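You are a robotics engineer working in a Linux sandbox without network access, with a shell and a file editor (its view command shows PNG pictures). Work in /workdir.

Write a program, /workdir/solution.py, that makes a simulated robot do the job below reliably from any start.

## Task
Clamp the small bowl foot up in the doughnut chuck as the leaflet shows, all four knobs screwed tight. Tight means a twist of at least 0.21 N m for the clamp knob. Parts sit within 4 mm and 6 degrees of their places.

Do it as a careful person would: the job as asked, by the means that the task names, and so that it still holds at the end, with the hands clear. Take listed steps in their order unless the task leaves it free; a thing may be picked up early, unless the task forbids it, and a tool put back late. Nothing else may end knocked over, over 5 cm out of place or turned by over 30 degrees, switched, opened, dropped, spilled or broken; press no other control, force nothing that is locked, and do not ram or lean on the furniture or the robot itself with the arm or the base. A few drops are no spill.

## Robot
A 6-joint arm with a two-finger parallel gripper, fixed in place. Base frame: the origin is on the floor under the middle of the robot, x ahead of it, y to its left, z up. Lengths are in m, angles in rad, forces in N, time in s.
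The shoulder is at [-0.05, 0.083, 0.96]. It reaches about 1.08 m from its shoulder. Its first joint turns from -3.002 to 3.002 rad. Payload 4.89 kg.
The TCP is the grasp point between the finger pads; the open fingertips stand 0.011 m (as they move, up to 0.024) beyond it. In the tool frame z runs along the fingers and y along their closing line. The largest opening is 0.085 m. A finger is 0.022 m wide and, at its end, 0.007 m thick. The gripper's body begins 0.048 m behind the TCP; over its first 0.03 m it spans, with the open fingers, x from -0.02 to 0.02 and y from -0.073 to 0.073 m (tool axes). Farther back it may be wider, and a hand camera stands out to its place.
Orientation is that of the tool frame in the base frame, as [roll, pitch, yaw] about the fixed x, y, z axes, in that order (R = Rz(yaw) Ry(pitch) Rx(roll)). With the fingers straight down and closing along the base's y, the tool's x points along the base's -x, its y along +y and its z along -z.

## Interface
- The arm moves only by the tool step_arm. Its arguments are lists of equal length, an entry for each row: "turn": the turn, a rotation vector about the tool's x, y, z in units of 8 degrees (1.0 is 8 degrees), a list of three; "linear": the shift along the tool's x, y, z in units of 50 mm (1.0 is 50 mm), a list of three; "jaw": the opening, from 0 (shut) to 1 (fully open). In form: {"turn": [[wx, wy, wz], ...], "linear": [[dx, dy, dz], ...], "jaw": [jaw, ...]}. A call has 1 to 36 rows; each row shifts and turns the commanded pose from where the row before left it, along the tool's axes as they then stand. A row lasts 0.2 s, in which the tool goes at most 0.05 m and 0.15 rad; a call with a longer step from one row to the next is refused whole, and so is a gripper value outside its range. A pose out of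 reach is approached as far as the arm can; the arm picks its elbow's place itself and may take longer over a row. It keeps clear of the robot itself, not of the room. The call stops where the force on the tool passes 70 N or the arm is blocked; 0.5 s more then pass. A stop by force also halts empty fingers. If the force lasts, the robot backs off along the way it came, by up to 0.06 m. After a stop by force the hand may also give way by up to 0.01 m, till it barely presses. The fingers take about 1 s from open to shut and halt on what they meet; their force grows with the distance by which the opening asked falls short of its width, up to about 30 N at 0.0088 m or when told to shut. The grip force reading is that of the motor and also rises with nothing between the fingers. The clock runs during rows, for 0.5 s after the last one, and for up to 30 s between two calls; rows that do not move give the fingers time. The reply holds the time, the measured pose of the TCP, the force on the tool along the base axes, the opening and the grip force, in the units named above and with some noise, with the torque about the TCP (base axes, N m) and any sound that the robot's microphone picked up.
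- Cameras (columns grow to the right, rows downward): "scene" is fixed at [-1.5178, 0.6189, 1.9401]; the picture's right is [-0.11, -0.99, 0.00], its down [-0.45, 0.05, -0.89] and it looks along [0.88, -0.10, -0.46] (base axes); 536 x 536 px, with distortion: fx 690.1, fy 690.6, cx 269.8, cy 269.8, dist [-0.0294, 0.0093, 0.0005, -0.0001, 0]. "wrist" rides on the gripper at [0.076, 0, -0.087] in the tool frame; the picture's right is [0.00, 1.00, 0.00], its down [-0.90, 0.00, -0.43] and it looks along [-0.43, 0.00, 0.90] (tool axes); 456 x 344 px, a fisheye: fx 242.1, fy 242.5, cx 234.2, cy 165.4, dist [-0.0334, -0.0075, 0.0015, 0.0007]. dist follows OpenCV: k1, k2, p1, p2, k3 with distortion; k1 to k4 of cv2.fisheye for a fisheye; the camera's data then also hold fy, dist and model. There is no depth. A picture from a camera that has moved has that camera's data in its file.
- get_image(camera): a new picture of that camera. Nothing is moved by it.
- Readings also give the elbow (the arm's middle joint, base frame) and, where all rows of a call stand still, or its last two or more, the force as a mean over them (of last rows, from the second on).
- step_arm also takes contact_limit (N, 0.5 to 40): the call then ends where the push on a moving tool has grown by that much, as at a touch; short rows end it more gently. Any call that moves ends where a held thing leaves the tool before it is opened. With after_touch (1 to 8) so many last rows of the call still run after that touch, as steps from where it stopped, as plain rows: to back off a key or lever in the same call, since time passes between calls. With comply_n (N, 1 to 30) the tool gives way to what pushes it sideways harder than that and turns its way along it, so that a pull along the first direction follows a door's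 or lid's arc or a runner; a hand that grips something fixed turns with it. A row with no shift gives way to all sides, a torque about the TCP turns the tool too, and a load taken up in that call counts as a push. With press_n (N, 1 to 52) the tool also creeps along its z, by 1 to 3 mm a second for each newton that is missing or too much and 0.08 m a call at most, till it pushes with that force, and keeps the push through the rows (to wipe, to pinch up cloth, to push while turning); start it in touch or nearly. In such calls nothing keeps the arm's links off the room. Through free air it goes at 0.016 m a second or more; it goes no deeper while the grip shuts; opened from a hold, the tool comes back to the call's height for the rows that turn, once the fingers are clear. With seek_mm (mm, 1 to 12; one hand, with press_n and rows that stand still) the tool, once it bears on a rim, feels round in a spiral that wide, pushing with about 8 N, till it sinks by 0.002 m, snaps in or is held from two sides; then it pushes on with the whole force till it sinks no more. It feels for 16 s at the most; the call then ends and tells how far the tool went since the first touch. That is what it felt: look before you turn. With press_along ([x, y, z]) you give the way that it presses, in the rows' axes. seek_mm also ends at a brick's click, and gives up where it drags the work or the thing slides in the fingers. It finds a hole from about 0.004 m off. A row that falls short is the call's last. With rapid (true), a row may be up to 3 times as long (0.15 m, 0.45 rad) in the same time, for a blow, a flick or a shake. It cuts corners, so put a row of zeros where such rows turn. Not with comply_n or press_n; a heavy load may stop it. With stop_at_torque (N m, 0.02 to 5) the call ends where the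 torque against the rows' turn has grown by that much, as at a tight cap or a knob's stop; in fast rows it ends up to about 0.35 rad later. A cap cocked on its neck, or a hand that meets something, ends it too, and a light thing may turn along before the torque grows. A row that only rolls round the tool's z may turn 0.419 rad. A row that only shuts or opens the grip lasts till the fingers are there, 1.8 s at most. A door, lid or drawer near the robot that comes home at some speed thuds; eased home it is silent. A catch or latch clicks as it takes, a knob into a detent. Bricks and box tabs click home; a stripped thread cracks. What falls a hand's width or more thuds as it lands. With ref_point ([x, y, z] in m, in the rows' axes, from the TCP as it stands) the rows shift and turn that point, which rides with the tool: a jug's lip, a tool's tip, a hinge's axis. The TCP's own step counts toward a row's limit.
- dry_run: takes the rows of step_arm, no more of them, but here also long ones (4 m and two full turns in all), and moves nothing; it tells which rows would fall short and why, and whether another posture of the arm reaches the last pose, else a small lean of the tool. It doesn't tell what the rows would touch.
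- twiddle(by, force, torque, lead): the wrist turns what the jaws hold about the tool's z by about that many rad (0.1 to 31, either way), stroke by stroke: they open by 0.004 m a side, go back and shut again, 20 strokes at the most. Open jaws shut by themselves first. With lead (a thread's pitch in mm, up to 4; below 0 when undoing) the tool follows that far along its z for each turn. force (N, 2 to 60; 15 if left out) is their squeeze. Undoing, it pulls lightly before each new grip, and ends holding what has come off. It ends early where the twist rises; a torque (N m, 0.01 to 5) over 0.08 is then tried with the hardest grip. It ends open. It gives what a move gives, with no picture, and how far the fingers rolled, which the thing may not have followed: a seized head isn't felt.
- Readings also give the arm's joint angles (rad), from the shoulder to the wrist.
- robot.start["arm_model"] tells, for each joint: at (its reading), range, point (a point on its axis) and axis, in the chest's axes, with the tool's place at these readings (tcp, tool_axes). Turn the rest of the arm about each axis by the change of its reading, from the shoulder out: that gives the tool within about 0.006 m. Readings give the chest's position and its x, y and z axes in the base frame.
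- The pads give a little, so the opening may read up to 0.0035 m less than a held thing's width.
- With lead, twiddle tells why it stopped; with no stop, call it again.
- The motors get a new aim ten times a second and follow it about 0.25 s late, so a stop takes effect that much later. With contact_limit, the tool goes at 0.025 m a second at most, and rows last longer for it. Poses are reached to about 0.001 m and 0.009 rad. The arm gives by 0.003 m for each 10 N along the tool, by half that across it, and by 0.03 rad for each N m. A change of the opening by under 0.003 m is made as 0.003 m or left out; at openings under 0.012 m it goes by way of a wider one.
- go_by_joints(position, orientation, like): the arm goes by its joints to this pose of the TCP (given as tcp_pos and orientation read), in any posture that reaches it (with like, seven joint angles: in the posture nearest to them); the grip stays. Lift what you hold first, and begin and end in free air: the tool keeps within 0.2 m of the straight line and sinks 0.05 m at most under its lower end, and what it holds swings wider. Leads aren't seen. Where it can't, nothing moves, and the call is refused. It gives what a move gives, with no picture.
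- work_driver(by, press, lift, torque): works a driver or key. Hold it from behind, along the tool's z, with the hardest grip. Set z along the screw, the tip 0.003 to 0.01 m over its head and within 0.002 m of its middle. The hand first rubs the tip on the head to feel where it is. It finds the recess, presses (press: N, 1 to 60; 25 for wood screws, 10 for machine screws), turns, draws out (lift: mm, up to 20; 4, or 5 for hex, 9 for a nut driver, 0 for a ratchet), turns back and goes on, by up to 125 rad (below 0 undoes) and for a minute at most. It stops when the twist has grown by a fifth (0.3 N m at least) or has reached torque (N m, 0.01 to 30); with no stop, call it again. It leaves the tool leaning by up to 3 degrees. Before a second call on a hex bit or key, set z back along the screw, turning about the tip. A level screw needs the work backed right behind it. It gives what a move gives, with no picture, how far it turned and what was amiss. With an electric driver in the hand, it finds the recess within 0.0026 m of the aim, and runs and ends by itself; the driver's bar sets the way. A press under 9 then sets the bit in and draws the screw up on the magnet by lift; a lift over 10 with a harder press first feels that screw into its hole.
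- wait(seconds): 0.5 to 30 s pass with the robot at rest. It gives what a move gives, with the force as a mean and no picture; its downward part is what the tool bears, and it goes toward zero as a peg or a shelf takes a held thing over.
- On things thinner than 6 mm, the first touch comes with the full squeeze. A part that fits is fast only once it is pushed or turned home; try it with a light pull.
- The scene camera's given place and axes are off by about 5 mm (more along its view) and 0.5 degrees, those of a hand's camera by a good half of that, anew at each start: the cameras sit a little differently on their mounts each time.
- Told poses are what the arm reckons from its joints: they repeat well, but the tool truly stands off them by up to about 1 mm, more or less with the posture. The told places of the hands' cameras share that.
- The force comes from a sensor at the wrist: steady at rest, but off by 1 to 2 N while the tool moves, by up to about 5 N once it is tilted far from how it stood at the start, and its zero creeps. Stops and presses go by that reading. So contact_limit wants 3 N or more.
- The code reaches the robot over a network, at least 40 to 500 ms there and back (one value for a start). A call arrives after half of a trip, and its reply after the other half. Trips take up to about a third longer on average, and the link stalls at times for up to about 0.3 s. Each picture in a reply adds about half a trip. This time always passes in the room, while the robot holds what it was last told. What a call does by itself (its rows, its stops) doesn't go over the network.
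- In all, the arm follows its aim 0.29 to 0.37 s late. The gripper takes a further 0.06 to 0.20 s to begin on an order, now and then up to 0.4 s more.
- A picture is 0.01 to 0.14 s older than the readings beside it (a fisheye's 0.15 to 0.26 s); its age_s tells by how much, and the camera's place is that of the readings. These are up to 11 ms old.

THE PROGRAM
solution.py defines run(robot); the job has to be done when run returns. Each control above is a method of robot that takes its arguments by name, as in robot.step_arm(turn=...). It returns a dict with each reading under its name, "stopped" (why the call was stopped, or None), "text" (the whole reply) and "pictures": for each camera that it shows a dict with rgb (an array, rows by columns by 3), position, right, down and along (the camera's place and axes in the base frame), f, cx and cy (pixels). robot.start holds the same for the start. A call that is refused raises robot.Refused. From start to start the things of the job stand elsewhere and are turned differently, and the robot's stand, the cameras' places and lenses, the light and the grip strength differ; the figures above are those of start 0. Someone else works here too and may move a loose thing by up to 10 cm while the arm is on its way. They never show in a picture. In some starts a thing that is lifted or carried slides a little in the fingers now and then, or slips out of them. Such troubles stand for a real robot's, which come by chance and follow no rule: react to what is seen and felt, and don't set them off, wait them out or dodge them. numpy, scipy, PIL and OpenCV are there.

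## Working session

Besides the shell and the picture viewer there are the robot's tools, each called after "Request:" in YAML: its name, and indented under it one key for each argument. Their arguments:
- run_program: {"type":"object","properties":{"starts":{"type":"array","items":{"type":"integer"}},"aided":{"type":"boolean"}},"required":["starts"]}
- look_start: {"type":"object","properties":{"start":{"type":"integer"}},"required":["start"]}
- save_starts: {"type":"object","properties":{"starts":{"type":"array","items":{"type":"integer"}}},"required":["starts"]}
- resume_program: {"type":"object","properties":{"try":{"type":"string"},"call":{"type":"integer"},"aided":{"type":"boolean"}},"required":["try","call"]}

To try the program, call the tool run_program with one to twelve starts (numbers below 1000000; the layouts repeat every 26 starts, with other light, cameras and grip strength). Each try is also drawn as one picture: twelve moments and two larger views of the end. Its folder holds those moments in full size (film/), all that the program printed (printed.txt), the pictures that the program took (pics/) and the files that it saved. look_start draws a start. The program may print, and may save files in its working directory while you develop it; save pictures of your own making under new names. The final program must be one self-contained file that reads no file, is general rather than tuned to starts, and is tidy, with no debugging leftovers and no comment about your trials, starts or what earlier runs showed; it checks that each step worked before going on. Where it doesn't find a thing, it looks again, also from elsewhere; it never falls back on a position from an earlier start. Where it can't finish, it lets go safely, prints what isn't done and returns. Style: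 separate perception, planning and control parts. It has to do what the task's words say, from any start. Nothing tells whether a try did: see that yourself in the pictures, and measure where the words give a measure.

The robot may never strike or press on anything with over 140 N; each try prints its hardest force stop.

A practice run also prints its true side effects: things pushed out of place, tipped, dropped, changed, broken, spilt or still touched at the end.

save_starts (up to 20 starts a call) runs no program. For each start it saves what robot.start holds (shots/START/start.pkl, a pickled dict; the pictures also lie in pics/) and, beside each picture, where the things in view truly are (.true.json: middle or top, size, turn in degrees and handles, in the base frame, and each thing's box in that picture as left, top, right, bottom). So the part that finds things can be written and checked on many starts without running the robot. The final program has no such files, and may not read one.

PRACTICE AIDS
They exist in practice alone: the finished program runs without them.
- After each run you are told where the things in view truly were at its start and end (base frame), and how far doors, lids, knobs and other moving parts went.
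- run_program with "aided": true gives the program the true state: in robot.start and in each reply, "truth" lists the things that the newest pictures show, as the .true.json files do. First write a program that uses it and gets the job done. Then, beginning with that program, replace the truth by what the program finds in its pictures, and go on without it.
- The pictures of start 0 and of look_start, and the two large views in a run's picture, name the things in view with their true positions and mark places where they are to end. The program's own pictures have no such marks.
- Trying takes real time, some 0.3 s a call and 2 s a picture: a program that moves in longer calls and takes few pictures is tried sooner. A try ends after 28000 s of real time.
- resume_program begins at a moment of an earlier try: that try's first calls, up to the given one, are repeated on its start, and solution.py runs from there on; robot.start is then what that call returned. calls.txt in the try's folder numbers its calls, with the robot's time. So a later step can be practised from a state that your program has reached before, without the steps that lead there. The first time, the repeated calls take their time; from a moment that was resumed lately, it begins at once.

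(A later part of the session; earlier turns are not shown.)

View /workdir/view/d3.png

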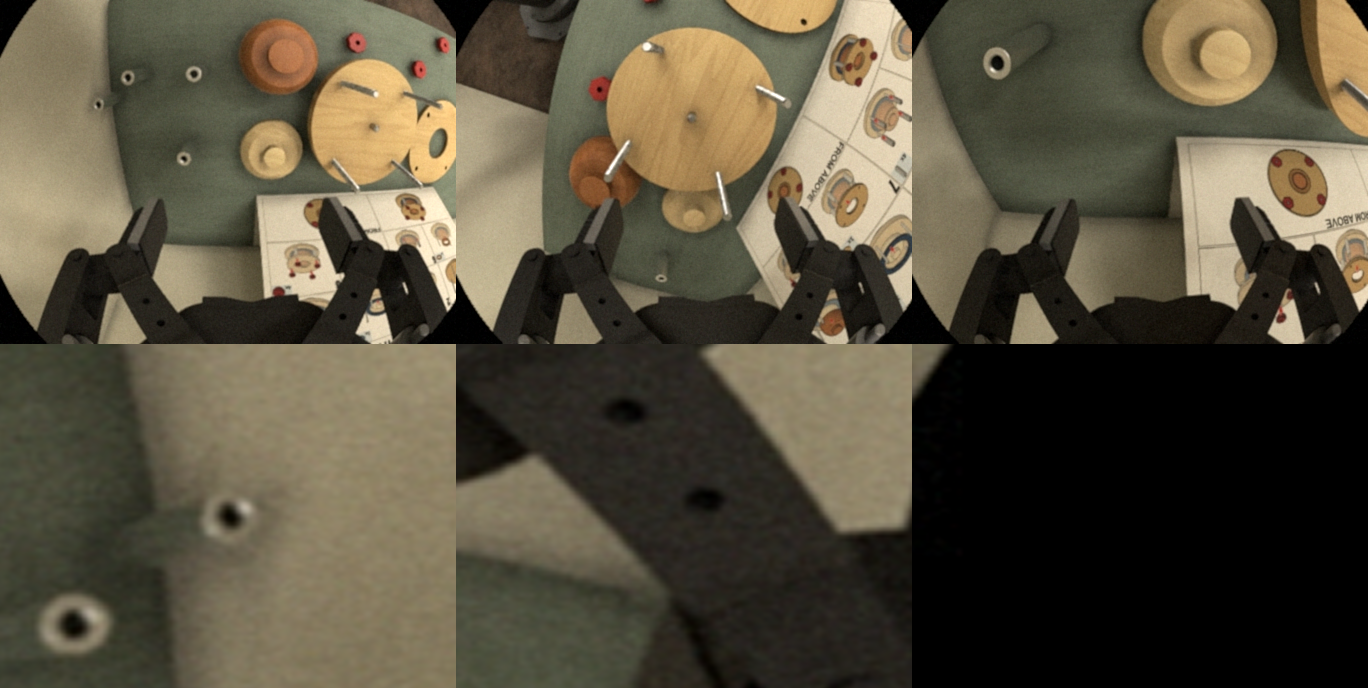

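```bash
cd /workdir && ls && wc -l src/* && cat src/50_job.py
```

```text
dev
pics
runs
shots
solution.py
src
start0
view
   120 src/00_head.py
   116 src/05_dims.py
   183 src/10_camera.py
   129 src/12_bench.py
   110 src/14_edges.py
    56 src/16_fit.py
   169 src/17_parts.py
   109 src/18_fallen.py
   127 src/20_scene.py
    77 src/30_kin.py
   133 src/32_space.py
   346 src/34_plan.py
   116 src/40_arm.py
   381 src/50_job.py
  2172 total


# --------------------------------------------------------------------- the job

class Job:
    """Takes the leaflet's steps in their order, checks each, and mends what goes wrong."""

    TORQUE = 0.32

    def __init__(self, robot):
        self.kinematics = Kinematics(robot.start)
        self.arm = arm = Arm(robot, self.kinematics)
        pictures, self.home = robot.start["pictures"], arm.pose
        self.first_views = [View(pictures["scene"]), View(pictures["wrist"], arm.mount, arm.pose, arm.gap)]
        self.scene = self.planner = self.camera = None
        self.load, self.last_seen = None, None

    def do(self):
        self.persist(self.survey, tries=3)
        self.persist(self.clear_chuck_side)
        for kind in PARTS:
            self.persist(lambda: self.seat_all(kind))
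        self.persist(self.check_knobs)
        self.stand_clear()

    def persist(self, step, tries=12):
        for left in reversed(range(tries)):
            try:
                return step()
            except TROUBLES as trouble:
                if not left or isinstance(trouble, Hopeless):
                    raise
                print(f"Trying again: {trouble}.")
                self.free_hand()

    # Looking

    def look(self):
        view = self.arm.look()
        view.screens = self.scene.screens()
        return view

    def sight_chuck(self):
        """Rough place of the chuck, from the first pictures or from turning the hand where it stood at first."""
        arm, home = self.arm, self.home
        views, self.first_views = self.first_views, []
        for swerve in (0, 0.9, -0.9, None):
            tinted = [(view, bench_tint(view)) for view in views]
            middle, score = max([spot_chuck(*pair) for pair in tinted if pair[1] is not None] + [(None, 0.0)],
                                key=lambda found: found[1])
            if score > 0.3:
                return middle
            if swerve is not None:
                arm.travel(Pose.hand(home.p, bearing(home.p) + swerve, 0.3))
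                views = [arm.look()]
        raise Trouble("the chuck is nowhere in sight")

    def survey(self):
        """Measures chuck and bench from several sides, and notes all that stands on the bench."""
        self.arm.mount[:] = 0
        arm, middle = self.arm, self.sight_chuck()
        arm.open_to(OPEN)
        arm.travel(Pose.hand(at_height(middle - 0.12 * heading(bearing(middle)), 1.1), bearing(middle)))
        first = arm.look()
        green = bench_tint(first)
        if green is None:
            raise Trouble("no bench in view")
        middle = spot_chuck(first, green)[0]
        yaw = bench_facing(first, green, middle)
        around, views = standing(at_height(middle, 0.0), yaw), []
        for place, swerve in (((0, -0.2, 1.0), 0), ((0.01, -0.02, 0.96), -1.2), ((0.03, 0, 0.94), 0),
                              ((0.01, 0.02, 0.96), 1.2), ((0, 0.2, 1.0), 0), ((0, 0.45, 1.0), 0)):
            arm.travel(self.kinematics.within_reach(Pose.hand(around.to_base(place), yaw + swerve)))
            views.append(arm.look())
        chuck = measure_chuck(views[:5], middle, green)
        bench = measure_bench([first, *views[::2], views[-1]], green, chuck.p, yaw)
        self.scene = Scene(PartFinder(green), bench, chuck)
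        self.planner, self.camera = Planner(self.kinematics, self.scene), views[-1]
        for view in views:
            view.screens = self.scene.screens()
        self.scene.update(views)
        self.scene.note_clutter(views)

    def look_from(self, pose):
        self.go(pose)
        self.arm.open_to(OPEN)
        return self.look()

    def search(self, kind):
        """Looks from new places, first round where a part was last seen, till none of this kind is missing."""
        scene, followed = self.scene, []
        points = scene.resting_places(kind)
        near = scene.chuck.p if self.last_seen is None else self.last_seen
        unseen = 0.1 + np.exp(-np.sum((points - near)[:, :2] ** 2, 1) / 0.15 ** 2)
        for count in range(24):
            if kind not in scene.missing():
                break
            view = self.look_from(self.planner.best_view(kind, self.camera, points, unseen))
            unseen *= 0.9 * 0.05 ** view.shows(points)
            scene.update([view])
            fresh = [lead for lead in leads(kind, view, scene)
                     if sum(lead.passes(point) < 0.02 for point in followed) <= count // 8]
            for lead in sorted(fresh[:4], key=lambda lead: apart(lead.point, near))[:2]:
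                if kind in scene.missing():
                    followed.append(lead.point)
                    scene.examine(lead, [view] + [self.look_from(pose) for pose in self.planner.views_round(lead)])
            if count == 5:
                scene.fallen = None
        scene.fallen = None

    # Moving parts

    def go(self, pose):
        load = None
        if self.load:
            sunk = self.load.surface() - slack(self.load.kind) * UP @ pose.R
            load = np.concatenate([self.load.surface(), sunk])
        try:
            self.arm.travel(*self.planner.space().route(self.arm.aim, pose, self.arm.gap, load)[1:])
        except Trouble:
            self.planner.failed.append(pose)
            raise

    def take(self, pick):
        """Looks at the part once more, grips it and lifts it clear."""
        arm, kind = self.arm, pick.thing.kind
        self.last_seen = pick.thing.middle
        self.go(pick.hover)
        arm.open_to(pick.width + OPENING)
        self.scene.update([self.look()], pick.thing.middle)
        pick = self.planner.adjusted(pick)
        if pick is None:
            raise Trouble(f"the {kind.name} is not where it was, or something has come in its way")
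        arm.travel(pick.hover, step=0.01)
        self.scene.loose.remove(pick.thing)
        try:
            arm.reach_for(pick.grip.p)
            arm.shut_on(pick.width)
            self.load = in_fingers(Thing(kind, pick.frame), arm.pose, arm.gap)
            for pose in pick.exits[:-1]:
                arm.creep(pose.p, 15)
        except Trouble:
            self.back_out(pick)
            raise
        arm.travel(pick.exits[-1], step=0.02)
        self.check_load()

    def back_out(self, pick):
        """After a pick that failed: leaves the part where it was, and goes back the way the hand came."""
        arm = self.arm
        if not self.load or arm.held_width:
            self.planner.failed.append(pick.hover)
        if arm.held_width:
            arm.feel(pick.grip.p - arm.aim.p, 15)
        self.scene.fallen = pick.thing.kind if self.load or arm.gap > 0.004 else None
        self.load = None
        arm.open_to(pick.width + OPENING)
        arm.travel(pick.hover, step=0.012)

    def check_load(self):
        """Measures anew how the part lies in the fingers."""
        match = self.scene.finder.fit_held(self.look(), self.load, slack(self.load.kind))
        if match.good:
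            self.load = in_fingers(match.thing, self.arm.pose, self.arm.gap)

    def height_over(self, goal):
        return (self.arm.pose @ self.load.frame).p[2] - goal.p[2]

    def hover_over(self, goal, rise):
        self.arm.align((goal @ self.load.frame.inverse()).shifted(UP * rise), self.load.frame.p)

    def lower(self, goal, enough):
        """Lowers the part by feel; True if it came to rest no more than `enough` over the goal."""
        for limit in (4, 6):
            touched = self.arm.feel(-UP * (self.height_over(goal) + 0.005), limit)
            if self.height_over(goal) < enough:
                return touched or self.arm.feel(-UP * 0.008)
        return False

    def bring(self, goals):
        """Carries the part to over the best of these frames, and returns that frame."""
        kind, held = self.load.kind, self.load.frame
        goal = self.planner.best_goal(self.planner.space(), kind, held, goals)
        if goal is None:
            raise Trouble(f"the hand has no room to put the {kind.name} down")
        self.go((goal @ held.inverse()).shifted(UP * self.planner.entry(kind, goal)))
        return goal

    def let_go(self, goal):
        arm, kind, hold = self.arm, self.load.kind, HOLDS[self.load.kind]
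        rise = self.planner.entry(kind, goal) - self.height_over(goal)
        if goal.p[2] > CHUCK_Z - 0.005:
            arm.creep(arm.aim.p + hold.ease * UP, 15)
        gap, self.load, self.last_seen = grip_width(kind, self.load.frame) + hold.spare, None, goal.p
        arm.open_to(gap)
        arm.creep(arm.aim.p + rise * UP, 10)

    def set_down(self, goals):
        """Puts the part on the bench; unless it came down upright and where expected, it has to be looked for."""
        kind, goal = self.load.kind, self.bring(goals)
        self.arm.feel(-UP * (self.height_over(goal) + 0.04))
        thing, as_expected = Thing(kind, goal), abs(self.height_over(goal)) < 0.004
        self.let_go(goal)
        if as_expected and thing.stands_on_bench:
            self.scene.loose.append(thing)
        else:
            self.scene.fallen = kind

    def free_hand(self):
        """After a trouble: whatever is still in the fingers goes back on the bench."""
        if self.load and self.arm.held_width:
            kind, place = self.load.kind, self.arm.pose.to_base(self.load.middle)
            for spot in self.planner.free_spots(self.planner.space(), kind, place):
                try:
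                    return self.set_down([standing(spot, spin) for spin in SPINS])
                except Trouble as trouble:
                    print(f"While putting the {kind.name} down: {trouble}.")
                    if not self.arm.held_width:
                        break
            else:
                raise Hopeless(f"no place to put the {kind.name} down")
        if self.load:
            self.scene.fallen = self.load.kind
            self.last_seen, self.load = self.arm.pose.to_base(self.load.middle), None

    # The leaflet's steps

    def clear_chuck_side(self):
        """Small parts that the growing stack would shut in are moved out beforehand."""
        for _ in range(8):
            for kind in self.scene.missing():
                self.search(kind)
            pick = self.planner.early_shift()
            if pick is None:
                return
            self.take(pick)
            self.set_down(pick.goals)

    def seat_all(self, kind):
        shifts = 0
        while True:
            self.search(kind)
            if not self.scene.free_seats(kind):
                return
            if not self.scene.loose_of(kind):
                raise Hopeless(f"a {kind.name} is nowhere to be seen")
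            pick = self.planner.next_pick(kind)
            if pick is None:
                self.last_seen = self.scene.loose_of(kind)[0].middle
                self.scene.forget(kind)
                raise Trouble(f"the hand has no room to take the {kind.name}")
            shifts += not pick.seats_it
            if shifts > 8:
                raise Hopeless(f"the {kind.name} can't be brought to where it can be taken")
            self.take(pick)
            if pick.seats_it:
                self.seat(self.bring(pick.goals))
            else:
                self.set_down(pick.goals)

    def seat(self, goal):
        """Fits the held part onto its seat, which it hangs over, and checks the result."""
        kind = self.load.kind
        entry = self.planner.entry(kind, goal)
        for _ in range(4):
            self.check_load()
            self.hover_over(goal, entry)
            if self.insert(goal):
                break
            self.arm.creep(self.arm.aim.p + UP * (entry - self.height_over(goal)), 15)
        else:
            raise Trouble(f"the {kind.name} does not go onto its seat")
        if kind is KNOB:
            self.load, self.last_seen = None, goal.p
            self.tighten(goal.p, THREAD)
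        else:
            self.let_go(goal)
        self.confirm(Thing(kind, goal))

    def insert(self, goal):
        """Lowers the part onto its seat, feeling round if it lands on a pin or stud; True if it went on."""
        arm, kind = self.arm, self.load.kind
        for second in (False, True):
            if kind is KNOB:
                self.lower(goal, THREAD + 0.004)
                if arm.feel(UP * 0.005, 5):
                    return True
            elif self.lower(goal, HOLDS[kind].drop + 0.006 + slack(kind) * (kind is SLEEVE)):
                if kind is SLEEVE and self.height_over(goal) > 0.003:
                    # It may stand on the rim pad's edge; drawn outward against its stud, it goes by.
                    arm.creep(arm.aim.p + 0.001 * UP + 0.0015 * unit(goal.p - self.scene.chuck.p), 15)
                    arm.feel(-0.014 * UP, 6)
                return True
            if second or kind not in (BLOCK, SLEEVE, KNOB):
                return False
            arm.seek()

    def tighten(self, seat, rise):
        """Screws down the knob between the fingers, which stands so far over its seat."""
        arm, tool_z = self.arm, seat[2] + HOLDS[KNOB].tips + finger_reach(HOLDS[KNOB].width)
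        for angle in (3, 20, 20, 20, 20, 20):
            rolled, tight = arm.screw(angle, self.TORQUE, LEAD)
            rise = max(rise - rolled * LEAD / (2 * np.pi), 0.0)
            if tight:
                break
            arm.align(Pose.hand(at_height(seat, tool_z + rise), arm.pose.yaw), np.zeros(3))
        arm.creep(arm.aim.p + 0.03 * UP, 10)
        if not tight:
            raise Trouble("the knob does not get tight")

    def press_collar(self, seat):
        """Presses on the collar on both sides of the bowl's foot; True if its top lies at the right height."""
        arm, gap = self.arm, 0.056
        flush = Pose.hand(seat + UP * (COLLAR.height + finger_reach(gap)), arm.pose.yaw)
        arm.open_to(gap)
        arm.travel(flush.shifted(0.03 * UP))
        arm.feel(-0.036 * UP)
        if arm.pose.p[2] > flush.p[2] + 0.003:
            arm.seek()
        miss = arm.pose.p[2] - flush.p[2]
        arm.creep(arm.aim.p + 0.035 * UP, 15)
        return abs(miss) < 0.004

    def confirm(self, thing):
        """Checks that a part that was let go sits on its seat; block and sleeves were felt to go onto pin and studs."""
        if thing.kind is COLLAR:
            sits = self.press_collar(thing.frame.p)
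        elif thing.kind in (BLOCK, SLEEVE):
            sits = True
        else:
            match = self.scene.finder.fit_free([self.look()], thing)
            sits = match.good and self.scene.is_on_seat(match.thing)
        if not sits:
            self.scene.fallen = thing.kind
            raise Trouble(f"the {thing.kind.name} does not sit on its seat")
        self.scene.seated.append(thing)

    def check_knobs(self):
        """Once all are on, each knob is tried again, crosswise."""
        scene, hold = self.scene, HOLDS[KNOB]
        self.seat_all(KNOB)
        for seat in scene.chuck.to_base(SEATS[KNOB])[[0, 2, 1, 3]]:
            knob = min(scene.seated, key=lambda thing: np.linalg.norm(thing.frame.p - seat))
            grip = Pose.hand(at_height(seat, knob.frame.p[2] + hold.tips + finger_reach(hold.width)), scene.bench.yaw)
            self.go(grip.shifted(0.03 * UP))
            self.arm.open_to(hold.width + hold.spare)
            scene.seated.remove(knob)
            self.last_seen = seat
            self.arm.creep(grip.p, 6)
            self.tighten(seat, knob.frame.p[2] - seat[2])
            self.confirm(Thing(KNOB, standing(seat)))

    def stand_clear(self):
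        bench = self.scene.bench
        self.go(Pose.hand(bench.frame.to_base([-0.12, 0.1, 0.32]), bench.yaw))

    def give_up(self):
        """Puts down what is held, where it is if nowhere else, and takes the hand away."""
        try:
            self.free_hand()
        except TROUBLES:
            self.arm.feel(-UP * (self.arm.pose.p[2] - BENCH_Z))
            self.load = None
            self.arm.open_to(self.arm.gap + OPENING)
        if self.scene:
            self.stand_clear()

    def left_to_do(self):
        kinds = [kind for kind in PARTS if self.scene is None or self.scene.free_seats(kind)]
        return ", ".join(kind.name for kind in kinds) or "the last check of the knobs"


def run(robot):
    job = Job(robot)
    try:
        job.do()
        print("Done: the bowl is clamped and all four knobs are tight.")
    except TROUBLES as trouble:
        print(f"Stopped: {trouble}. Not done: {job.left_to_do()}.")
        with suppress(*TROUBLES):
            job.give_up()
```

```bash
cd /workdir && cat src/20_scene.py src/17_parts.py
```

```text
class Scene:
    """What is known of the bench: the chuck, the parts seated on it, the loose parts, and other clutter.

    `fallen` is the kind of a part that has left the fingers and is not found yet.
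    """

    def __init__(self, finder, bench, chuck):
        self.finder, self.bench, self.chuck = finder, bench, chuck
        self.seated, self.loose, self.clutter = [], [], []
        self.grid = Grid(chuck.p, 0.35, 1.0, 0.003, bench.yaw)
        self.cluttered = np.zeros(self.grid.shape, bool)
        self.fallen = None

    def things(self):
        disc = Thing(DISC, self.chuck.shifted(-CHUCK_THICKNESS * UP))
        studs = [Thing(STUD, standing(foot)) for foot in self.chuck.to_base(STUDS)]
        clutter = [Thing(Kind("clutter", None, ((radius, 0), (radius, height))), standing(foot))
                   for foot, radius, height in self.clutter]
        return [disc] + studs + self.seated + self.loose + clutter

    def screens(self):
        discs = [(self.chuck.p, CHUCK_RADIUS), (self.chuck.p - CHUCK_THICKNESS * UP, CHUCK_RADIUS)]
        return discs + [(thing.frame.to_base(height * UP), radius) for thing in self.seated
                        for radius, height in thing.kind.profile if radius > 0.02 or height == thing.kind.height]

    def free_seats(self, kind):
        seats = self.chuck.to_base(SEATS[kind])
        return [seat for seat in seats
                if all(apart(seat, thing.frame.p) > 0.02 for thing in self.seated if thing.kind is kind)]

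    def loose_of(self, kind):
        return [thing for thing in self.loose if thing.kind is kind]

    def missing(self):
        return [kind for kind in PARTS if len(self.loose_of(kind)) < len(self.free_seats(kind))]

    def in_work_area(self, points, margin=0.0):
        """Which points lie over the bench's open top, and not as far along it as the things of other jobs."""
        return (self.bench.room_at(points) > -margin) & (self.bench.frame.to_tool(points)[..., 1] < 0.77)

    def resting_places(self, kind):
        """Points spread over where the top of a part can be: on the bench round the job's things, and on the chuck."""
        points = Grid(self.bench.frame.to_base([0.03, 0.15, 0]), 0.25, 0.6, 0.02, self.bench.yaw).points(BENCH_Z)
        out = np.linalg.norm((points - self.chuck.p)[..., :2], axis=-1)
        return np.concatenate([points[self.in_work_area(points) & (out > 0.07)] + UP * min(kind.height, 0.02),
                               points[out < CHUCK_RADIUS] + UP * (CHUCK_Z + STUD_HEIGHT - BENCH_Z)])

    def update(self, views, near=None):
        """Forgets the loose parts that these views show to be gone, and notes those that stand upright on the bench."""
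        middle, reach = (self.bench.frame.to_base([0.03, 0.18, 0]), (0.25, 0.6)) if near is None else (near, (0.2, 0.2))
        self.loose = [thing for thing in self.loose if not any(self.finder.is_gone(view, thing) for view in views)]
        for kind in PARTS:
            # A fallen part can pass for an upright one, unless it is as slender as a sleeve.
            if self.free_seats(kind) and (kind is SLEEVE or kind is not self.fallen):
                for match in self.finder.upright(views, kind, middle, reach, self.bench.yaw, self.in_work_area):
                    self.note(match.thing)
        self.thin_clutter(views)

    def examine(self, lead, views):
        """Notes what views from several sides show a lead to be."""
        def vacant(points):
            others = [thing.middle for thing in self.seated + self.loose if thing.kind is SLEEVE]
            return np.all([np.linalg.norm((points - other)[..., :2], axis=-1) > 0.016 for other in others], 0)

        self.update(views, lead.point)
        if lead.kind not in self.missing():
            return
        matches = [Traces(lead, views, self).part()]
        if lead.kind is SLEEVE:
            seated = [self.finder.fit_level(views, Thing(SLEEVE, standing(seat))) for seat in self.free_seats(SLEEVE)]
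            matches += [match for match in seated if match.good]
            for floor in np.arange(BENCH_Z + 0.007, CHUCK_Z + 0.075, 0.007):
                matches += self.finder.upright(views, SLEEVE, lead.point, (0.06, 0.06), 0.0, vacant, floor)
        matches = [match for match in matches if match and match.hits >= 30]
        if matches:
            thing = max(matches, key=lambda match: match.hits).thing
            self.note(Thing(RING, self.finder.ring_holes(views, thing.frame)) if thing.kind is RING else thing)
            self.fallen = None
            self.thin_clutter([])

    def is_on_seat(self, thing):
        """Whether a part sits on a free seat; a knob may yet have to be screwed down."""
        place, highest = thing.frame.p, 0.003 + THREAD * (thing.kind is KNOB)
        return thing.tilt < 0.08 and any(apart(seat, place) < 0.0035 and -0.003 < place[2] - seat[2] < highest
                                         for seat in self.free_seats(thing.kind))

    def note(self, thing):
        same = [known for known in self.loose_of(thing.kind) if known.overlaps(thing)]
        if not same:
            (self.seated if self.is_on_seat(thing) else self.loose).append(thing)
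        elif same[0].stands_on_bench or not thing.stands_on_bench:
            same[0].frame = thing.frame

    def forget(self, kind):
        """Has the loose parts of a kind looked for anew."""
        if not all(thing.stands_on_bench for thing in self.loose_of(kind)):
            self.fallen = kind
        self.loose = [thing for thing in self.loose if thing.kind is not kind]

    def note_clutter(self, views):
        """Marks the cells of the bench on which something other than the job's things stands."""
        points = self.grid.points(BENCH_Z)
        for view in views:
            known = np.any([view.cover(thing) for thing in self.things()], 0).astype(np.float32)
            hidden = look_up(cv2.dilate(known, np.ones((11, 11))), view.project(points)) > 0
            self.cluttered |= view.sample(points)[1] & ~hidden & (np.linalg.norm(points - view.place, axis=-1) < 0.6)
        nearest_card = min((foot for foot, _, _ in self.bench.cards), default=1.0)
        self.cluttered &= self.bench.frame.to_tool(points)[..., 0] < nearest_card - 0.012
        self.cluttered &= self.bench.room_at(points) > 0.012
        self.thin_clutter(views)

    def thin_clutter(self, views):
        """Clears the cells that look bare or lie by a known thing; each patch that is left gets a cylinder round it."""
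        points = self.grid.points(BENCH_Z)
        for view in views if self.cluttered.any() else ():
            self.cluttered &= ~plain_bench(view, self.finder.bench, self.grid)
        known = [(self.chuck.p, CHUCK_RADIUS + 0.02)] + [(thing.middle, thing.kind.radius) for thing in self.loose]
        for middle, radius in known:
            self.cluttered &= np.linalg.norm((points - middle)[..., :2], axis=-1) > radius + 0.018
        labels, count = ndimage.label(ndimage.binary_opening(self.cluttered))
        self.clutter = []
        for label in range(1, count + 1):
            middle, radius = cv2.minEnclosingCircle(points[labels == label][:, :2].astype(np.float32))
            if 0.006 < radius < 0.09:
                self.clutter.append((at_height(middle, BENCH_Z), radius + 0.004, min(5 * radius, 0.16)))


def twists(axes, shifts, turns=(0, 0, 0)):
    """The ways in which a fit may move a frame: spreads of shifts along, and turns about, these axes."""
    ways = np.kron(np.eye(2), axes.T) * np.r_[shifts, turns][:, None]
    return ways[ways.any(1)]


@dataclass
class Match:
    """A part fitted to pictures: `hits` edge points lie on its outline, a `share` of those in sight."""
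    thing: Thing
    hits: int
    share: float

    @property
    def good(self):
        return self.hits >= 18 and self.share >= 0.5


class PartFinder:
    """Finds parts in views; colours are judged against the bench's tint."""

    def __init__(self, bench):
        self.bench = bench

    def looks_like(self, kind, tints):
        shade = tints - self.bench
        if kind is KNOB:
            # Red keeps its hue but not its depth in shade and gloss.
            return np.clip(np.minimum(shade[..., 0] + shade[..., 1] - 0.35, shade[..., 0] - 0.3) / 0.3, 0, 1)
        return likeness(shade, kind.material, 0.1, darkest=-0.9)

    def edges(self, view, kind, frame, span):
        """Edges that a view shows of a part that stands about at `frame`."""
        def coloured(line):
            edges = find_edges(view, frame, line, span)
            step = np.linalg.norm((edges.inside - edges.outside) * [1, 1, 0.5], axis=1)
            return edges.only((self.looks_like(kind, edges.inside) > 0.25) & (step > 0.06))

        def shaded(line, reach=3):
            edges = find_edges(view, frame, line, min(span, reach), BRIGHTNESS)
            return edges.only(edges.inside[:, 2] > edges.outside[:, 2] + 0.1)

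        def wall(rim):
            depth = 2 * end - kind.height
            height = wall_in_view(view, frame, rim, depth)
            foot = rim - np.array([depth, 0, 0])[:, None, None] * UP
            return [coloured(rim[:, height < 0.5]), shaded(rim[:, height > 5]), coloured(foot[:, height > span + 4])]

        eye = frame.to_tool(view.place)
        end = kind.height if eye[2] > 0 else 0.0
        if kind in FLAT:
            found = wall(circle(kind.radius, end, 90)) + wall(circle(kind.bore, end, 72, hole=True))
            if kind is RING and span <= 3:
                found += [shaded(circle(RING_HOLE, end, 20, True, stud)) for stud in STUDS]
            return found
        if kind is SLEEVE and abs(frame.R[2, 2]) < 0.7:
            return [shaded(bright_band(view, frame, kind), span)]
        if kind is SLEEVE:
            return [shaded(circle(kind.bore, end, 24, hole=True), 5), shaded(circle(kind.radius, end, 40), 4)]
        outline = silhouette(view, frame, kind.profile, 42 if kind is KNOB else 90)
        found = [coloured(outline[:, (outline[0, :, 2] > 0.002) | (kind is not BLOCK)])]
        if kind is KNOB and abs(unit(eye - UP * end)[2]) > 0.4:
            found.append(shaded(circle(kind.bore if end else KNOB_MOUTH, end, 24, hole=True), 5))
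            found += [] if end else [shaded(circle(kind.profile[0][0], 0.0, 16))]
        return found

    def fit(self, views, thing, ways, spans=(6, 3, 2)):
        """Moves a part in the given ways till its outline lies on the edges seen."""
        kind, first, frame = thing.kind, thing.frame, thing.frame
        for span in spans:
            found = [edges for view in views for edges in self.edges(view, kind, frame, span)]
            frame = first.nudged(solve(lambda mix: all_misses(found, first.nudged(mix @ ways)), len(ways)) @ ways)
        # The knob's outline has lobes that its model lacks.
        hits = sum(int(np.sum(np.abs(edges.misses(frame)) < np.where(
            (kind is KNOB) & (np.linalg.norm(edges.points[:, :2], axis=1) > 0.012), 1.3, 0.7))) for edges in found)
        return Match(Thing(kind, frame), hits, hits / max(sum(edges.sought for edges in found), 1))

    def fit_level(self, views, thing):
        """Fit of a part that rests on a level surface."""
        match = self.fit(views, thing, twists(np.eye(3), (0.01, 0.01, 0)))
        if thing.kind is RING:
            turned = Thing(RING, self.ring_holes(views, match.thing.frame))
            match = self.fit(views, turned, twists(np.eye(3), (0.003, 0.003, 0), (0, 0, 0.03)), (3, 2))
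        return match

    def fit_held(self, view, load, slack):
        """Fit of a part that was held at `load` (in the tool frame) and may have slid down by `slack`.

        The simplest slide or swing that explains the picture is taken.
        """
        kind, frame, axes = load.kind, view.tool @ load.frame, view.tool.R
        sink = np.concatenate([twists(np.eye(3), (0, 0, 0.005)), twists(axes, (0, 0.001, 0))])
        shift, swing = (twists(axes, (0.004, 0.002, 0.004), turns) for turns in ((0, 0, 0), (0.03, 0.05, 0.04)))
        models = {SLEEVE: [sink], KNOB: [sink], RING: [swing]}.get(kind, [sink, shift, swing])
        matches = [self.fit([view], Thing(kind, frame.shifted(-UP * sag)), ways)
                   for ways in models for sag in np.arange(0, slack + 0.001, 0.006)]
        most = max(match.hits for match in matches)
        return next(match for match in matches if match.hits >= 0.85 * most)

    def fit_free(self, views, thing):
        """Fit of a part that may sit a little off, high or askew."""
        tilts = (0.05, 0.05, 0) if thing.kind.bore > 0.01 else (0, 0, 0)
        return self.fit(views, thing, twists(np.eye(3), (0.005, 0.005, 0.004), tilts))

    def ring_holes(self, views, frame):
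        """The clamp ring's frame, turned so that one of its four small holes lies on the x axis."""
        def unlike_the_rest(holes):
            score = np.zeros(holes.shape[:2])
            for view in views:
                colours, seen = view.sample(frame.to_base(holes + RING.height * UP))
                if seen.any():
                    tints = tint(colours)
                    score += seen * np.minimum(np.linalg.norm(tints - np.median(tints[seen], 0), axis=-1), 0.5)
            return score
        return frame @ standing(np.zeros(3), quarter_yaw(unlike_the_rest))

    def is_gone(self, view, thing):
        """Whether a view shows nothing but even, bare bench where a part was."""
        points = np.concatenate([thing.surface(), thing.frame.to_base([[0, 0, thing.kind.height]] * 4)])
        colours, seen = view.sample(points)
        if seen.mean() < 0.5 or np.linalg.norm(view.place - thing.middle) > 0.45:
            return False
        shade = tint(colours[seen]) - self.bench
        if thing.kind is SLEEVE:
            return seen.all() and np.ptp(shade[:, 2]) < 0.3 and np.linalg.norm(shade[:, :2].mean(0)) < 0.05
        return np.mean(np.linalg.norm(shade[:, :2], axis=1) < 0.1) > 0.6

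    def _template(self, view, kind, grid, floor):
        """For each cell: how much it looks like the middle of an upright part, and how much of that is in sight."""
        height = {BLOCK: 0.016, BOWL: 0.018}.get(kind, kind.height)
        colours, seen = view.sample(grid.points(floor + height))
        tints, radius = tint(colours), kind.radius

        def mean(values, inner, outer):
            return grid.ring_mean(values * seen, inner, outer) / (grid.ring_mean(seen, inner, outer) + 0.02)

        if kind is SLEEVE:
            rim, hole, around = (mean(tints[..., 2], *ring) for ring in ((0.0055, 0.0085), (0, 0.003), (0.0115, 0.015)))
            steel = mean(likeness(tints - self.bench, STEEL, 0.12, darkest=-9), 0.0055, 0.0085)
            score = np.clip(np.minimum((rim - hole) * 1.2, (rim - around) * 3), 0, 1) * steel
            return score, np.clip(grid.ring_mean(seen, 0, 0.015) * 10 - 9, 0, 1)
        like = self.looks_like(kind, tints)
        score = mean(like, kind.bore * 1.05, radius * 0.93) - mean(like, radius + 0.005, radius + 0.012)
        if kind.bore > 0.01:
            score -= mean(like, 0, kind.bore - 0.004)
        return score, np.clip(grid.ring_mean(seen, 0, radius) * 2.5 - 1, 0, 1)

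    def upright(self, views, kind, middle, reach, yaw, allowed, floor=BENCH_Z):
        """Matches for the parts of one kind that stand upright within `reach` (length, width) of a point."""
        grid = Grid(middle, *reach, min(max(kind.radius / 12, 0.00125), 0.003), yaw)
        points = grid.points(floor)
        total, weights = np.zeros(grid.shape), np.zeros(grid.shape)
        for view in views:
            score, weight = self._template(view, kind, grid, floor)
            weight = weight * (0.3 / np.linalg.norm(points - view.place, axis=-1)) ** 6
            total, weights = total + weight * score, weights + weight
        score = total / (weights + 0.01) * allowed(points)
        peaks = (score == ndimage.maximum_filter(score, int(2 * kind.radius / grid.cell))) & (score > 0.3)
        matches = [self.fit_level(nearest_views(views, point), Thing(kind, standing(point))) for point in points[peaks]]
        return [match for match in matches if match.good]


def nearest_views(views, point):
    """The views that show a point about as large as the best of them does."""
    hidden = np.array([not view.sample(point[None] + UP * 0.03)[1][0] for view in views])
    distances = np.linalg.norm([view.place - point for view in views], axis=1) * (1 + 0.5 * hidden)
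    return [view for view, distance in zip(views, distances) if distance <= 1.3 * distances.min()]
```

```bash
cd /workdir && cat src/34_plan.py
```

```text
@dataclass(frozen=True)
class Hold:
    """How a part is held and seated; heights are measured from its underside."""
    width: float        # gap between the fingers on it
    tips: float         # height that the fingertips go down to
    offset: float = 0.0     # from its axis to the middle of the wall that is gripped
    lean: float = 0.0       # most that the hand may lean while seating it
    drop: float = 0.0       # left for it to fall, where the inner finger meets the part below
    ease: float = 0.0       # by which the hand rises before it lets go
    spare: float = 0.012    # by which the fingers open to let go
    along: float = 0.0      # where the fingertips go on its axis when it lies on its side


HOLDS = {BLOCK: Hold(0.032, 0.030, lean=0.45),
         PAD: Hold(0.019, 0.003, offset=0.0575, drop=0.019, ease=0.004, spare=0.007),
         BOWL: Hold(0.044, 0.048, lean=0.45),
         COLLAR: Hold(0.023, 0.003, offset=0.0325, drop=0.011, ease=0.0005, spare=0.007),
         SLEEVE: Hold(0.019, 0.028, lean=1.0, along=0.036),
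         RING: Hold(0.060, 0.003, offset=0.0625, spare=0.0045),
         KNOB: Hold(0.0315, 0.004, along=0.0105)}
SPINS = np.arange(24) * np.pi / 12
LEANS = np.radians([0, 12, 24, 35, 45, 54, 64])
ROOMY, OPENING = 0.010, 0.012


def slack(kind):
    """How far a part can slide down in the fingers and still be held."""
    return kind.height - HOLDS[kind].tips


def in_fingers(thing, tool, gap):
    """A held part in the tool frame. Along their closing line the fingers fix its place better than a picture can."""
    load = Thing(thing.kind, tool.inverse() @ thing.frame)
    across = np.sign(load.middle[1]) * (thing.kind.radius - gap / 2) * (thing.kind in FLAT)
    return Thing(thing.kind, load.frame.shifted([0, across - load.middle[1], 0]))


def tipped(kind, middle, tilt, yaw):
    """Frame of a part whose axis is tipped by `tilt` toward `yaw`."""
    axes = turn(UP * yaw) @ turn([0, tilt, 0])
    return Pose(middle - axes[:, 2] * kind.height / 2, axes)


def grip_width(kind, held):
    """Gap between the fingers on a part that has this frame in the tool's."""
    return kind.height if abs(held.R[1, 2]) > 0.7 else HOLDS[kind].width


def tips_at(point, width, yaw, lean, aside=0.0):
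    """Tool pose with the fingertips, `aside` from their middle, at a point."""
    hand = Pose.hand(point, yaw, lean)
    return hand.shifted(-hand.R @ [aside, 0, finger_reach(width)])


def grips_lying(thing, lean):
    """A part on its side is gripped across its axis or by its two ends."""
    kind, hold = thing.kind, HOLDS[thing.kind]
    depth = UP * max(-0.003, 0.002 + 0.011 * np.sin(lean) - kind.radius)
    frames = [tipped(kind, thing.middle, end.tilt, bearing(end.frame.R[:, 2]))
              for end in [thing] + [thing.flipped()] * (kind is SLEEVE)]
    for way in (1, -1):
        for frame in frames:
            point = frame.to_base(UP * hold.along) + depth
            yield tips_at(point, hold.width, bearing(-way * frame.R[:, 2]), way * lean), frame
        for side in (1, -1) if abs(np.cos(thing.tilt)) < 0.1 else ():
            yield tips_at(thing.middle + depth, kind.height, bearing(side * frames[0].R[:, 1]), way * lean), frames[0]


def grips_standing(thing, lean):
    """A part on either end is gripped across its axis, or by its wall if it is a ring."""
    kind, hold, sink = thing.kind, HOLDS[thing.kind], 0.011 * np.sin(lean)
    base = thing.frame if thing.tilt < np.pi / 2 else thing.flipped().frame
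    on_its_head = thing.tilt >= np.pi / 2 and kind not in SYMMETRIC
    tips = 0.002 if on_its_head else hold.tips
    for yaw, way, side in product(SPINS, (1, -1) if lean else (1,), (1, -1) if hold.offset else (0,)):
        frame = base @ tipped(kind, UP * kind.height / 2, np.pi, yaw + np.pi * (way > 0)) if on_its_head else base
        if kind is SLEEVE:
            contacts = product((-0.004 * way,) if lean else (0, 0.004, -0.004), (tips, tips + 0.012))
        else:
            aside, lowest = 0.006 * min(lean / 0.6, 1), max(tips - sink, 0.0012) if hold.offset else tips
            contacts = [(way * aside, lowest + sink - aside * np.sin(lean))]
        for aside, height in contacts:
            point = side * hold.offset * heading(yaw + np.pi / 2) + UP * height
            yield base @ tips_at(point, hold.width, yaw, way * lean, aside), frame


def grips(thing, lean):
    """Tool poses that close on a part, leaning by so much; each with the frame that the part is then held by."""
    if thing.kind in (BLOCK, BOWL) and thing.tilt > np.pi / 3:
        return ()
    return grips_lying(thing, lean) if thing.on_its_side else grips_standing(thing, lean)


def steps_along(way, count):
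    """So many shifts on each leg of a way that starts at zero."""
    return [start + part * (end - start) for start, end in zip([0 * UP, *way], way) if np.any(end != start)
            for part in np.arange(1, count + 1) / count]


@dataclass
class Pick:
    """A way to take a part: from `hover` to `grip`, then through the `exits`; `goals` are frames it may go to."""
    thing: Thing
    frame: Pose
    hover: Pose
    grip: Pose
    exits: list
    cost: float
    lean: float = 0.0
    goals: tuple = ()
    seats_it: bool = False

    @property
    def width(self):
        return grip_width(self.thing.kind, self.grip.inverse() @ self.frame)


class Planner:
    """Chooses grips, places to put things, and places to look from.

    `least` is the room that the hand must have beyond the margins of the obstacles;
    poses near the `failed` ones are shunned.
    """

    def __init__(self, kinematics, scene):
        self.kinematics, self.scene = kinematics, scene
        self.failed, self.least = [], 0.001

    def failures_near(self, pose):
        return sum(pose.near(failed, 0.03, 0.4) for failed in self.failed)

    def space(self, without=None):
        scene = self.scene
        return Space(self.kinematics, scene.bench, scene.chuck, scene.seated,
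                     [thing for thing in scene.loose if thing is not without], scene.clutter)

    def space_at_step(self, kind, without):
        """The space as it will be when the parts before this kind are seated."""
        scene, earlier = self.scene, PARTS[:PARTS.index(kind)]
        seated = [Thing(other, standing(seat)) for other in earlier for seat in scene.free_seats(other)]
        loose = [thing for thing in scene.loose if thing.kind not in earlier and thing is not without]
        return Space(self.kinematics, scene.bench, scene.chuck, scene.seated + seated, loose, scene.clutter)

    def seat_frames(self, kind):
        seats, yaw = self.scene.free_seats(kind), bearing(self.scene.chuck.R[:, 0])
        return [standing(seat, yaw + spin) for seat in seats for spin in (SPINS[::6] if kind is RING else SPINS)]

    @staticmethod
    def entry(kind, goal):
        """How far above a goal a part is brought before it is lowered by feel."""
        on_chuck = goal.p[2] > CHUCK_Z - 0.005
        return slack(kind) + 0.009 + (CHUCK_Z + STUD_HEIGHT - goal.p[2] if on_chuck else 0.01)

    def best_goal(self, space, kind, held, goals, first_will_do=False):
        """Of the frames that a held part may go to, the one with room and with the hand least turned."""
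        hold, in_hand = HOLDS[kind], held.inverse()
        entries = [(goal @ in_hand).shifted(UP * self.entry(kind, goal)) for goal in goals]
        awkwardness = [0.002 * abs(wrap(pose.yaw - self.scene.bench.yaw)) + 0.004 * self.failures_near(pose)
                       for pose in entries]
        best, best_score = None, -np.inf
        for index in np.argsort(awkwardness):
            if ROOMY - awkwardness[index] <= best_score:
                break
            goal, tool = goals[index], goals[index] @ in_hand
            if tool.R[2, 2] > -0.5:
                continue
            low = hold.drop + 0.012 if hold.offset and goal.p[2] > CHUCK_Z - 0.005 else 0.0
            poses = [tool.shifted(UP * rise) for rise in np.linspace(low, self.entry(kind, goal), 5)]
            room = space.least_room(poses, grip_width(kind, held) + hold.spare, self.least)
            if room >= self.least and min(room, ROOMY) - awkwardness[index] > best_score:
                best, best_score = goal, min(room, ROOMY) - awkwardness[index]
                if first_will_do:
                    break
        return best

    def ways_out(self, space, thing):
        """Shifts (a little up, aside, up) by which a part comes out freely, the shortest first."""
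        points, away = thing.surface(), bearing(thing.middle - self.scene.chuck.p)
        needed = min(space.distance(points).min() - 0.001, 0.004)
        directions = heading(np.array([away, bearing(self.kinematics.shoulder - thing.middle), away + 0.7, away - 0.7]))

        def is_free(way):
            return all(space.distance(points + shift).min() > needed for shift in steps_along(way, 6))

        ways = []
        for slide in [0 * UP] + [length * direction for length in (0.02, 0.04, 0.07) for direction in directions]:
            lifts = (0.02, 0.012, 0.005, 0.0005) if slide.any() else (0.02,)
            free = list(filter(is_free, (np.cumsum([lift * UP, slide, (0.07 - lift) * UP], axis=0) for lift in lifts)))
            ways += free[:1] + free[1:][-1:]
        return ways

    @staticmethod
    def lean_cost(lean):
        return 0.015 * lean + 0.02 * lean ** 2

    def pick_with(self, space, thing, grip, frame, ways):
        """The pick that uses this grip, without goals as yet; None where the hand has no room."""
        width, target = grip_width(thing.kind, grip.inverse() @ frame), np.array(cylinders_of(thing, 0.0))
        backing = [grip.shifted(-back * grip.R[:, 2]) for back in (0, 0.015, 0.035, 0.07)]
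        room = space.least_room(backing, width + OPENING, self.least, target=target)
        for way in ways if room >= self.least else ():
            if space.least_room(map(grip.shifted, steps_along(way, 2)), width, self.least) >= self.least:
                hidden = 1 - np.mean(in_sight(thing.surface(), backing[-1].to_base(CAMERA), self.scene.screens()))
                at_limit = self.kinematics.balls(backing[-1].shifted(0.04 * UP)) is None
                cost = (0.002 * abs(wrap(grip.yaw - self.scene.bench.yaw)) - min(room, ROOMY)
                        + 0.01 * hidden + 0.01 * at_limit
                        + self.lean_cost(angle_between(grip.R[:, 2], -UP)) + 0.2 * (grip.p[2] - thing.middle[2])
                        + 0.02 * self.failures_near(backing[-1]) + 0.008 * (width != HOLDS[thing.kind].width))
                return Pick(thing, frame, backing[-1], grip, [grip.shifted(shift) for shift in way], cost)
        return None

    def plan(self, space, thing, leans, goals, seats_it):
        """The best pick of a part after which it can be put at one of the goals."""
        ways, best = self.ways_out(space, thing), None
        for lean in leans if ways else ():
            picks = [self.pick_with(space, thing, grip, frame, ways) for grip, frame in grips(thing, lean)]
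            for pick in sorted(filter(None, picks), key=lambda pick: pick.cost)[:8]:
                if best and pick.cost >= best.cost:
                    break
                if self.best_goal(space, thing.kind, pick.grip.inverse() @ pick.frame, goals, first_will_do=True):
                    best = replace(pick, lean=lean, goals=goals, seats_it=seats_it)
            if best and best.cost < self.lean_cost(lean + 0.2) - 0.2 * ROOMY:
                break
        return best

    def plan_seating(self, thing, space=None):
        """A pick after which the part can go straight onto the chuck."""
        kind = thing.kind
        if thing.tilt > np.pi / 4 and kind not in SYMMETRIC:
            return None
        leans = LEANS[3:] if thing.on_its_side else LEANS[LEANS <= HOLDS[kind].lean]
        return self.plan(space or self.space(thing), thing, leans, self.seat_frames(kind), True)

    def rests_at(self, space, kind, spot, quarters):
        """Frames of a part that rests so many quarter turns from upright; on its side only where it can be stood up."""
        if quarters != 1:
            return [tipped(kind, spot + UP * kind.height / 2, quarters * np.pi / 2, spin) for spin in SPINS]
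        frames = [tipped(kind, spot + UP * kind.radius, np.pi / 2, yaw) for yaw in self.scene.bench.yaw + SPINS[6:19:2]]
        upright = self.rests_at(space, kind, spot, 0)
        return [frame for frame in frames if self.plan(space, Thing(kind, frame), LEANS[3:4], upright, False)]

    def plan_move(self, thing, leans, quarters):
        """A pick that brings a part to a free spot, to rest there so many quarter turns from upright."""
        space = self.space(thing)
        for spot in self.free_spots(space, thing.kind, thing.middle, thing):
            pick = self.plan(space, thing, leans, self.rests_at(space, thing.kind, spot, quarters), False)
            if pick:
                return pick
        return None

    def plan_shift(self, thing):
        """A pick that brings a part into the open, a quarter turn nearer to upright if there is room for that."""
        quarters = 1 if thing.on_its_side else 2 * (thing.kind is KNOB and thing.tilt > np.pi / 4)
        righting = self.plan_move(thing, LEANS[3:], quarters - 1) if quarters else None
        return righting or self.plan_move(thing, LEANS, quarters)

    def plan_room(self, thing):
        """A pick that takes a close neighbour away from a part."""
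        def gap(other):
            return apart(other.middle, thing.middle) - other.kind.radius - thing.kind.radius

        neighbours = sorted((other for other in self.scene.loose if other is not thing and gap(other) < 0.05), key=gap)
        return next(filter(None, map(self.plan_shift, neighbours)), None)

    def next_pick(self, kind):
        """The best way to get on with the parts of this kind; None where the hand has no room for any."""
        plans = (self.plan_seating, self.plan_shift)
        for self.least, plan in (*product((0.001, -0.002), plans), (0.001, self.plan_room), *product((-0.005,), plans)):
            picks = [pick for pick in map(plan, self.scene.loose_of(kind)) if pick]
            if picks:
                return min(picks, key=lambda pick: pick.cost)
        return None

    def early_shift(self):
        """A pick that moves a small part away from the chuck, if it could not be taken there in its turn."""
        for self.least, thing in product((0.001, -0.002), self.scene.loose_of(KNOB) + self.scene.loose_of(SLEEVE)):
            if apart(thing.middle, self.scene.chuck.p) < 0.2:
                pick = not self.plan_seating(thing, self.space_at_step(thing.kind, thing)) and self.plan_shift(thing)
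                if pick:
                    return pick
        return None

    def adjusted(self, pick):
        """The same pick for the part's newest place; None if it has gone or the hand has no room any more."""
        thing, space = pick.thing, self.space(pick.thing)
        near = [(grip, frame) for grip, frame in grips(thing, pick.lean) if grip.near(pick.grip, 0.015, 0.15)]
        if thing not in self.scene.loose or not near:
            return None
        grip, frame = min(near, key=lambda choice: np.linalg.norm(choice[0].p - pick.grip.p))
        self.least -= 0.001
        fresh = self.pick_with(space, thing, grip, frame, self.ways_out(space, thing))
        return fresh and replace(fresh, lean=pick.lean, goals=pick.goals, seats_it=pick.seats_it)

    def free_spots(self, space, kind, near, without=None, count=3):
        """A few places on the bench where a part stands free and can be taken for seating."""
        grid = Grid(self.scene.chuck.p, 0.3, 0.7, 0.015, self.scene.bench.yaw)
        points = grid.points(BENCH_Z).reshape(-1, 3)
        later = self.space_at_step(kind, without)
        around = np.min([where.distance(points + UP * z) for where in (space, later) for z in (0.005, 0.045)], 0)
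        around, edge = around - kind.radius, self.scene.bench.room_at(points) - kind.radius
        score = (np.minimum(around, 0.05) + 0.5 * np.minimum(edge, 0.08) - 0.08 * np.linalg.norm(points - near, axis=1)
                 - np.maximum(np.linalg.norm(points - self.kinematics.shoulder, axis=1) - 0.85, 0))
        score[(around < 0.008) | (edge < 0.015)] = -np.inf
        for _ in range(15):
            spot = points[score.argmax()]
            if score.max() == -np.inf or count == 0:
                return
            score[np.linalg.norm(points - spot, axis=1) < 0.05] = -np.inf
            if self.plan(later, Thing(kind, standing(spot)), LEANS[:1], self.seat_frames(kind), True):
                count -= 1
                yield spot

    def viewpoints(self, kind, point, distance):
        """Free poses from which the camera looks straight at a point, high enough to pass over a lost part."""
        space, poses = self.space(), []
        for swerve, lean in product((0, 0.75, -0.75, 1.5, -1.5, 2.2, -2.2), (-0.25, 0.05, 0.3, 0.65)):
            hand = Pose.hand(point, self.scene.bench.yaw + swerve, lean)
            pose = hand.shifted(-hand.R @ (CAMERA + distance * CAMERA_AXIS))
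            if (pose.p[2] > BENCH_Z + 0.08 + 1.5 * kind.radius and space.room(pose, OPEN) > 0.02
                    and not self.failures_near(pose)
                    and in_sight(point[None], pose.to_base(CAMERA), self.scene.screens())[0]):
                poses.append(pose)
        return poses

    def best_view(self, kind, camera, points, weights):
        """A pose that shows the weightiest point that can be seen at all, and as much as may be of the others."""
        def gain(pose):
            return weights @ camera.shows(points, pose) * (1 - 0.04 * abs(wrap(pose.yaw - self.scene.bench.yaw)))

        for focus in np.argsort(-weights)[:200]:
            poses = self.viewpoints(kind, points[focus], max(0.3, 0.26 + kind.radius))
            if poses:
                return max(poses, key=gain)
            weights[focus] = 0
        raise Trouble("no place to look from")

    def views_round(self, lead):
        """Three poses that show a lead from sides as different as may be, and from above if they can."""
        poses, eyes = self.viewpoints(lead.kind, lead.point, 0.2 + 1.5 * lead.kind.radius), [lead.view.place]
        for _ in range(min(3, len(poses))):
            places = np.array([pose.to_base(CAMERA) for pose in poses])
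            best = np.argmax(np.linalg.norm(places[:, None] - eyes, axis=-1).min(1) + 1.5 * places[:, 2])
            eyes.append(places[best])
            yield poses.pop(best)
```

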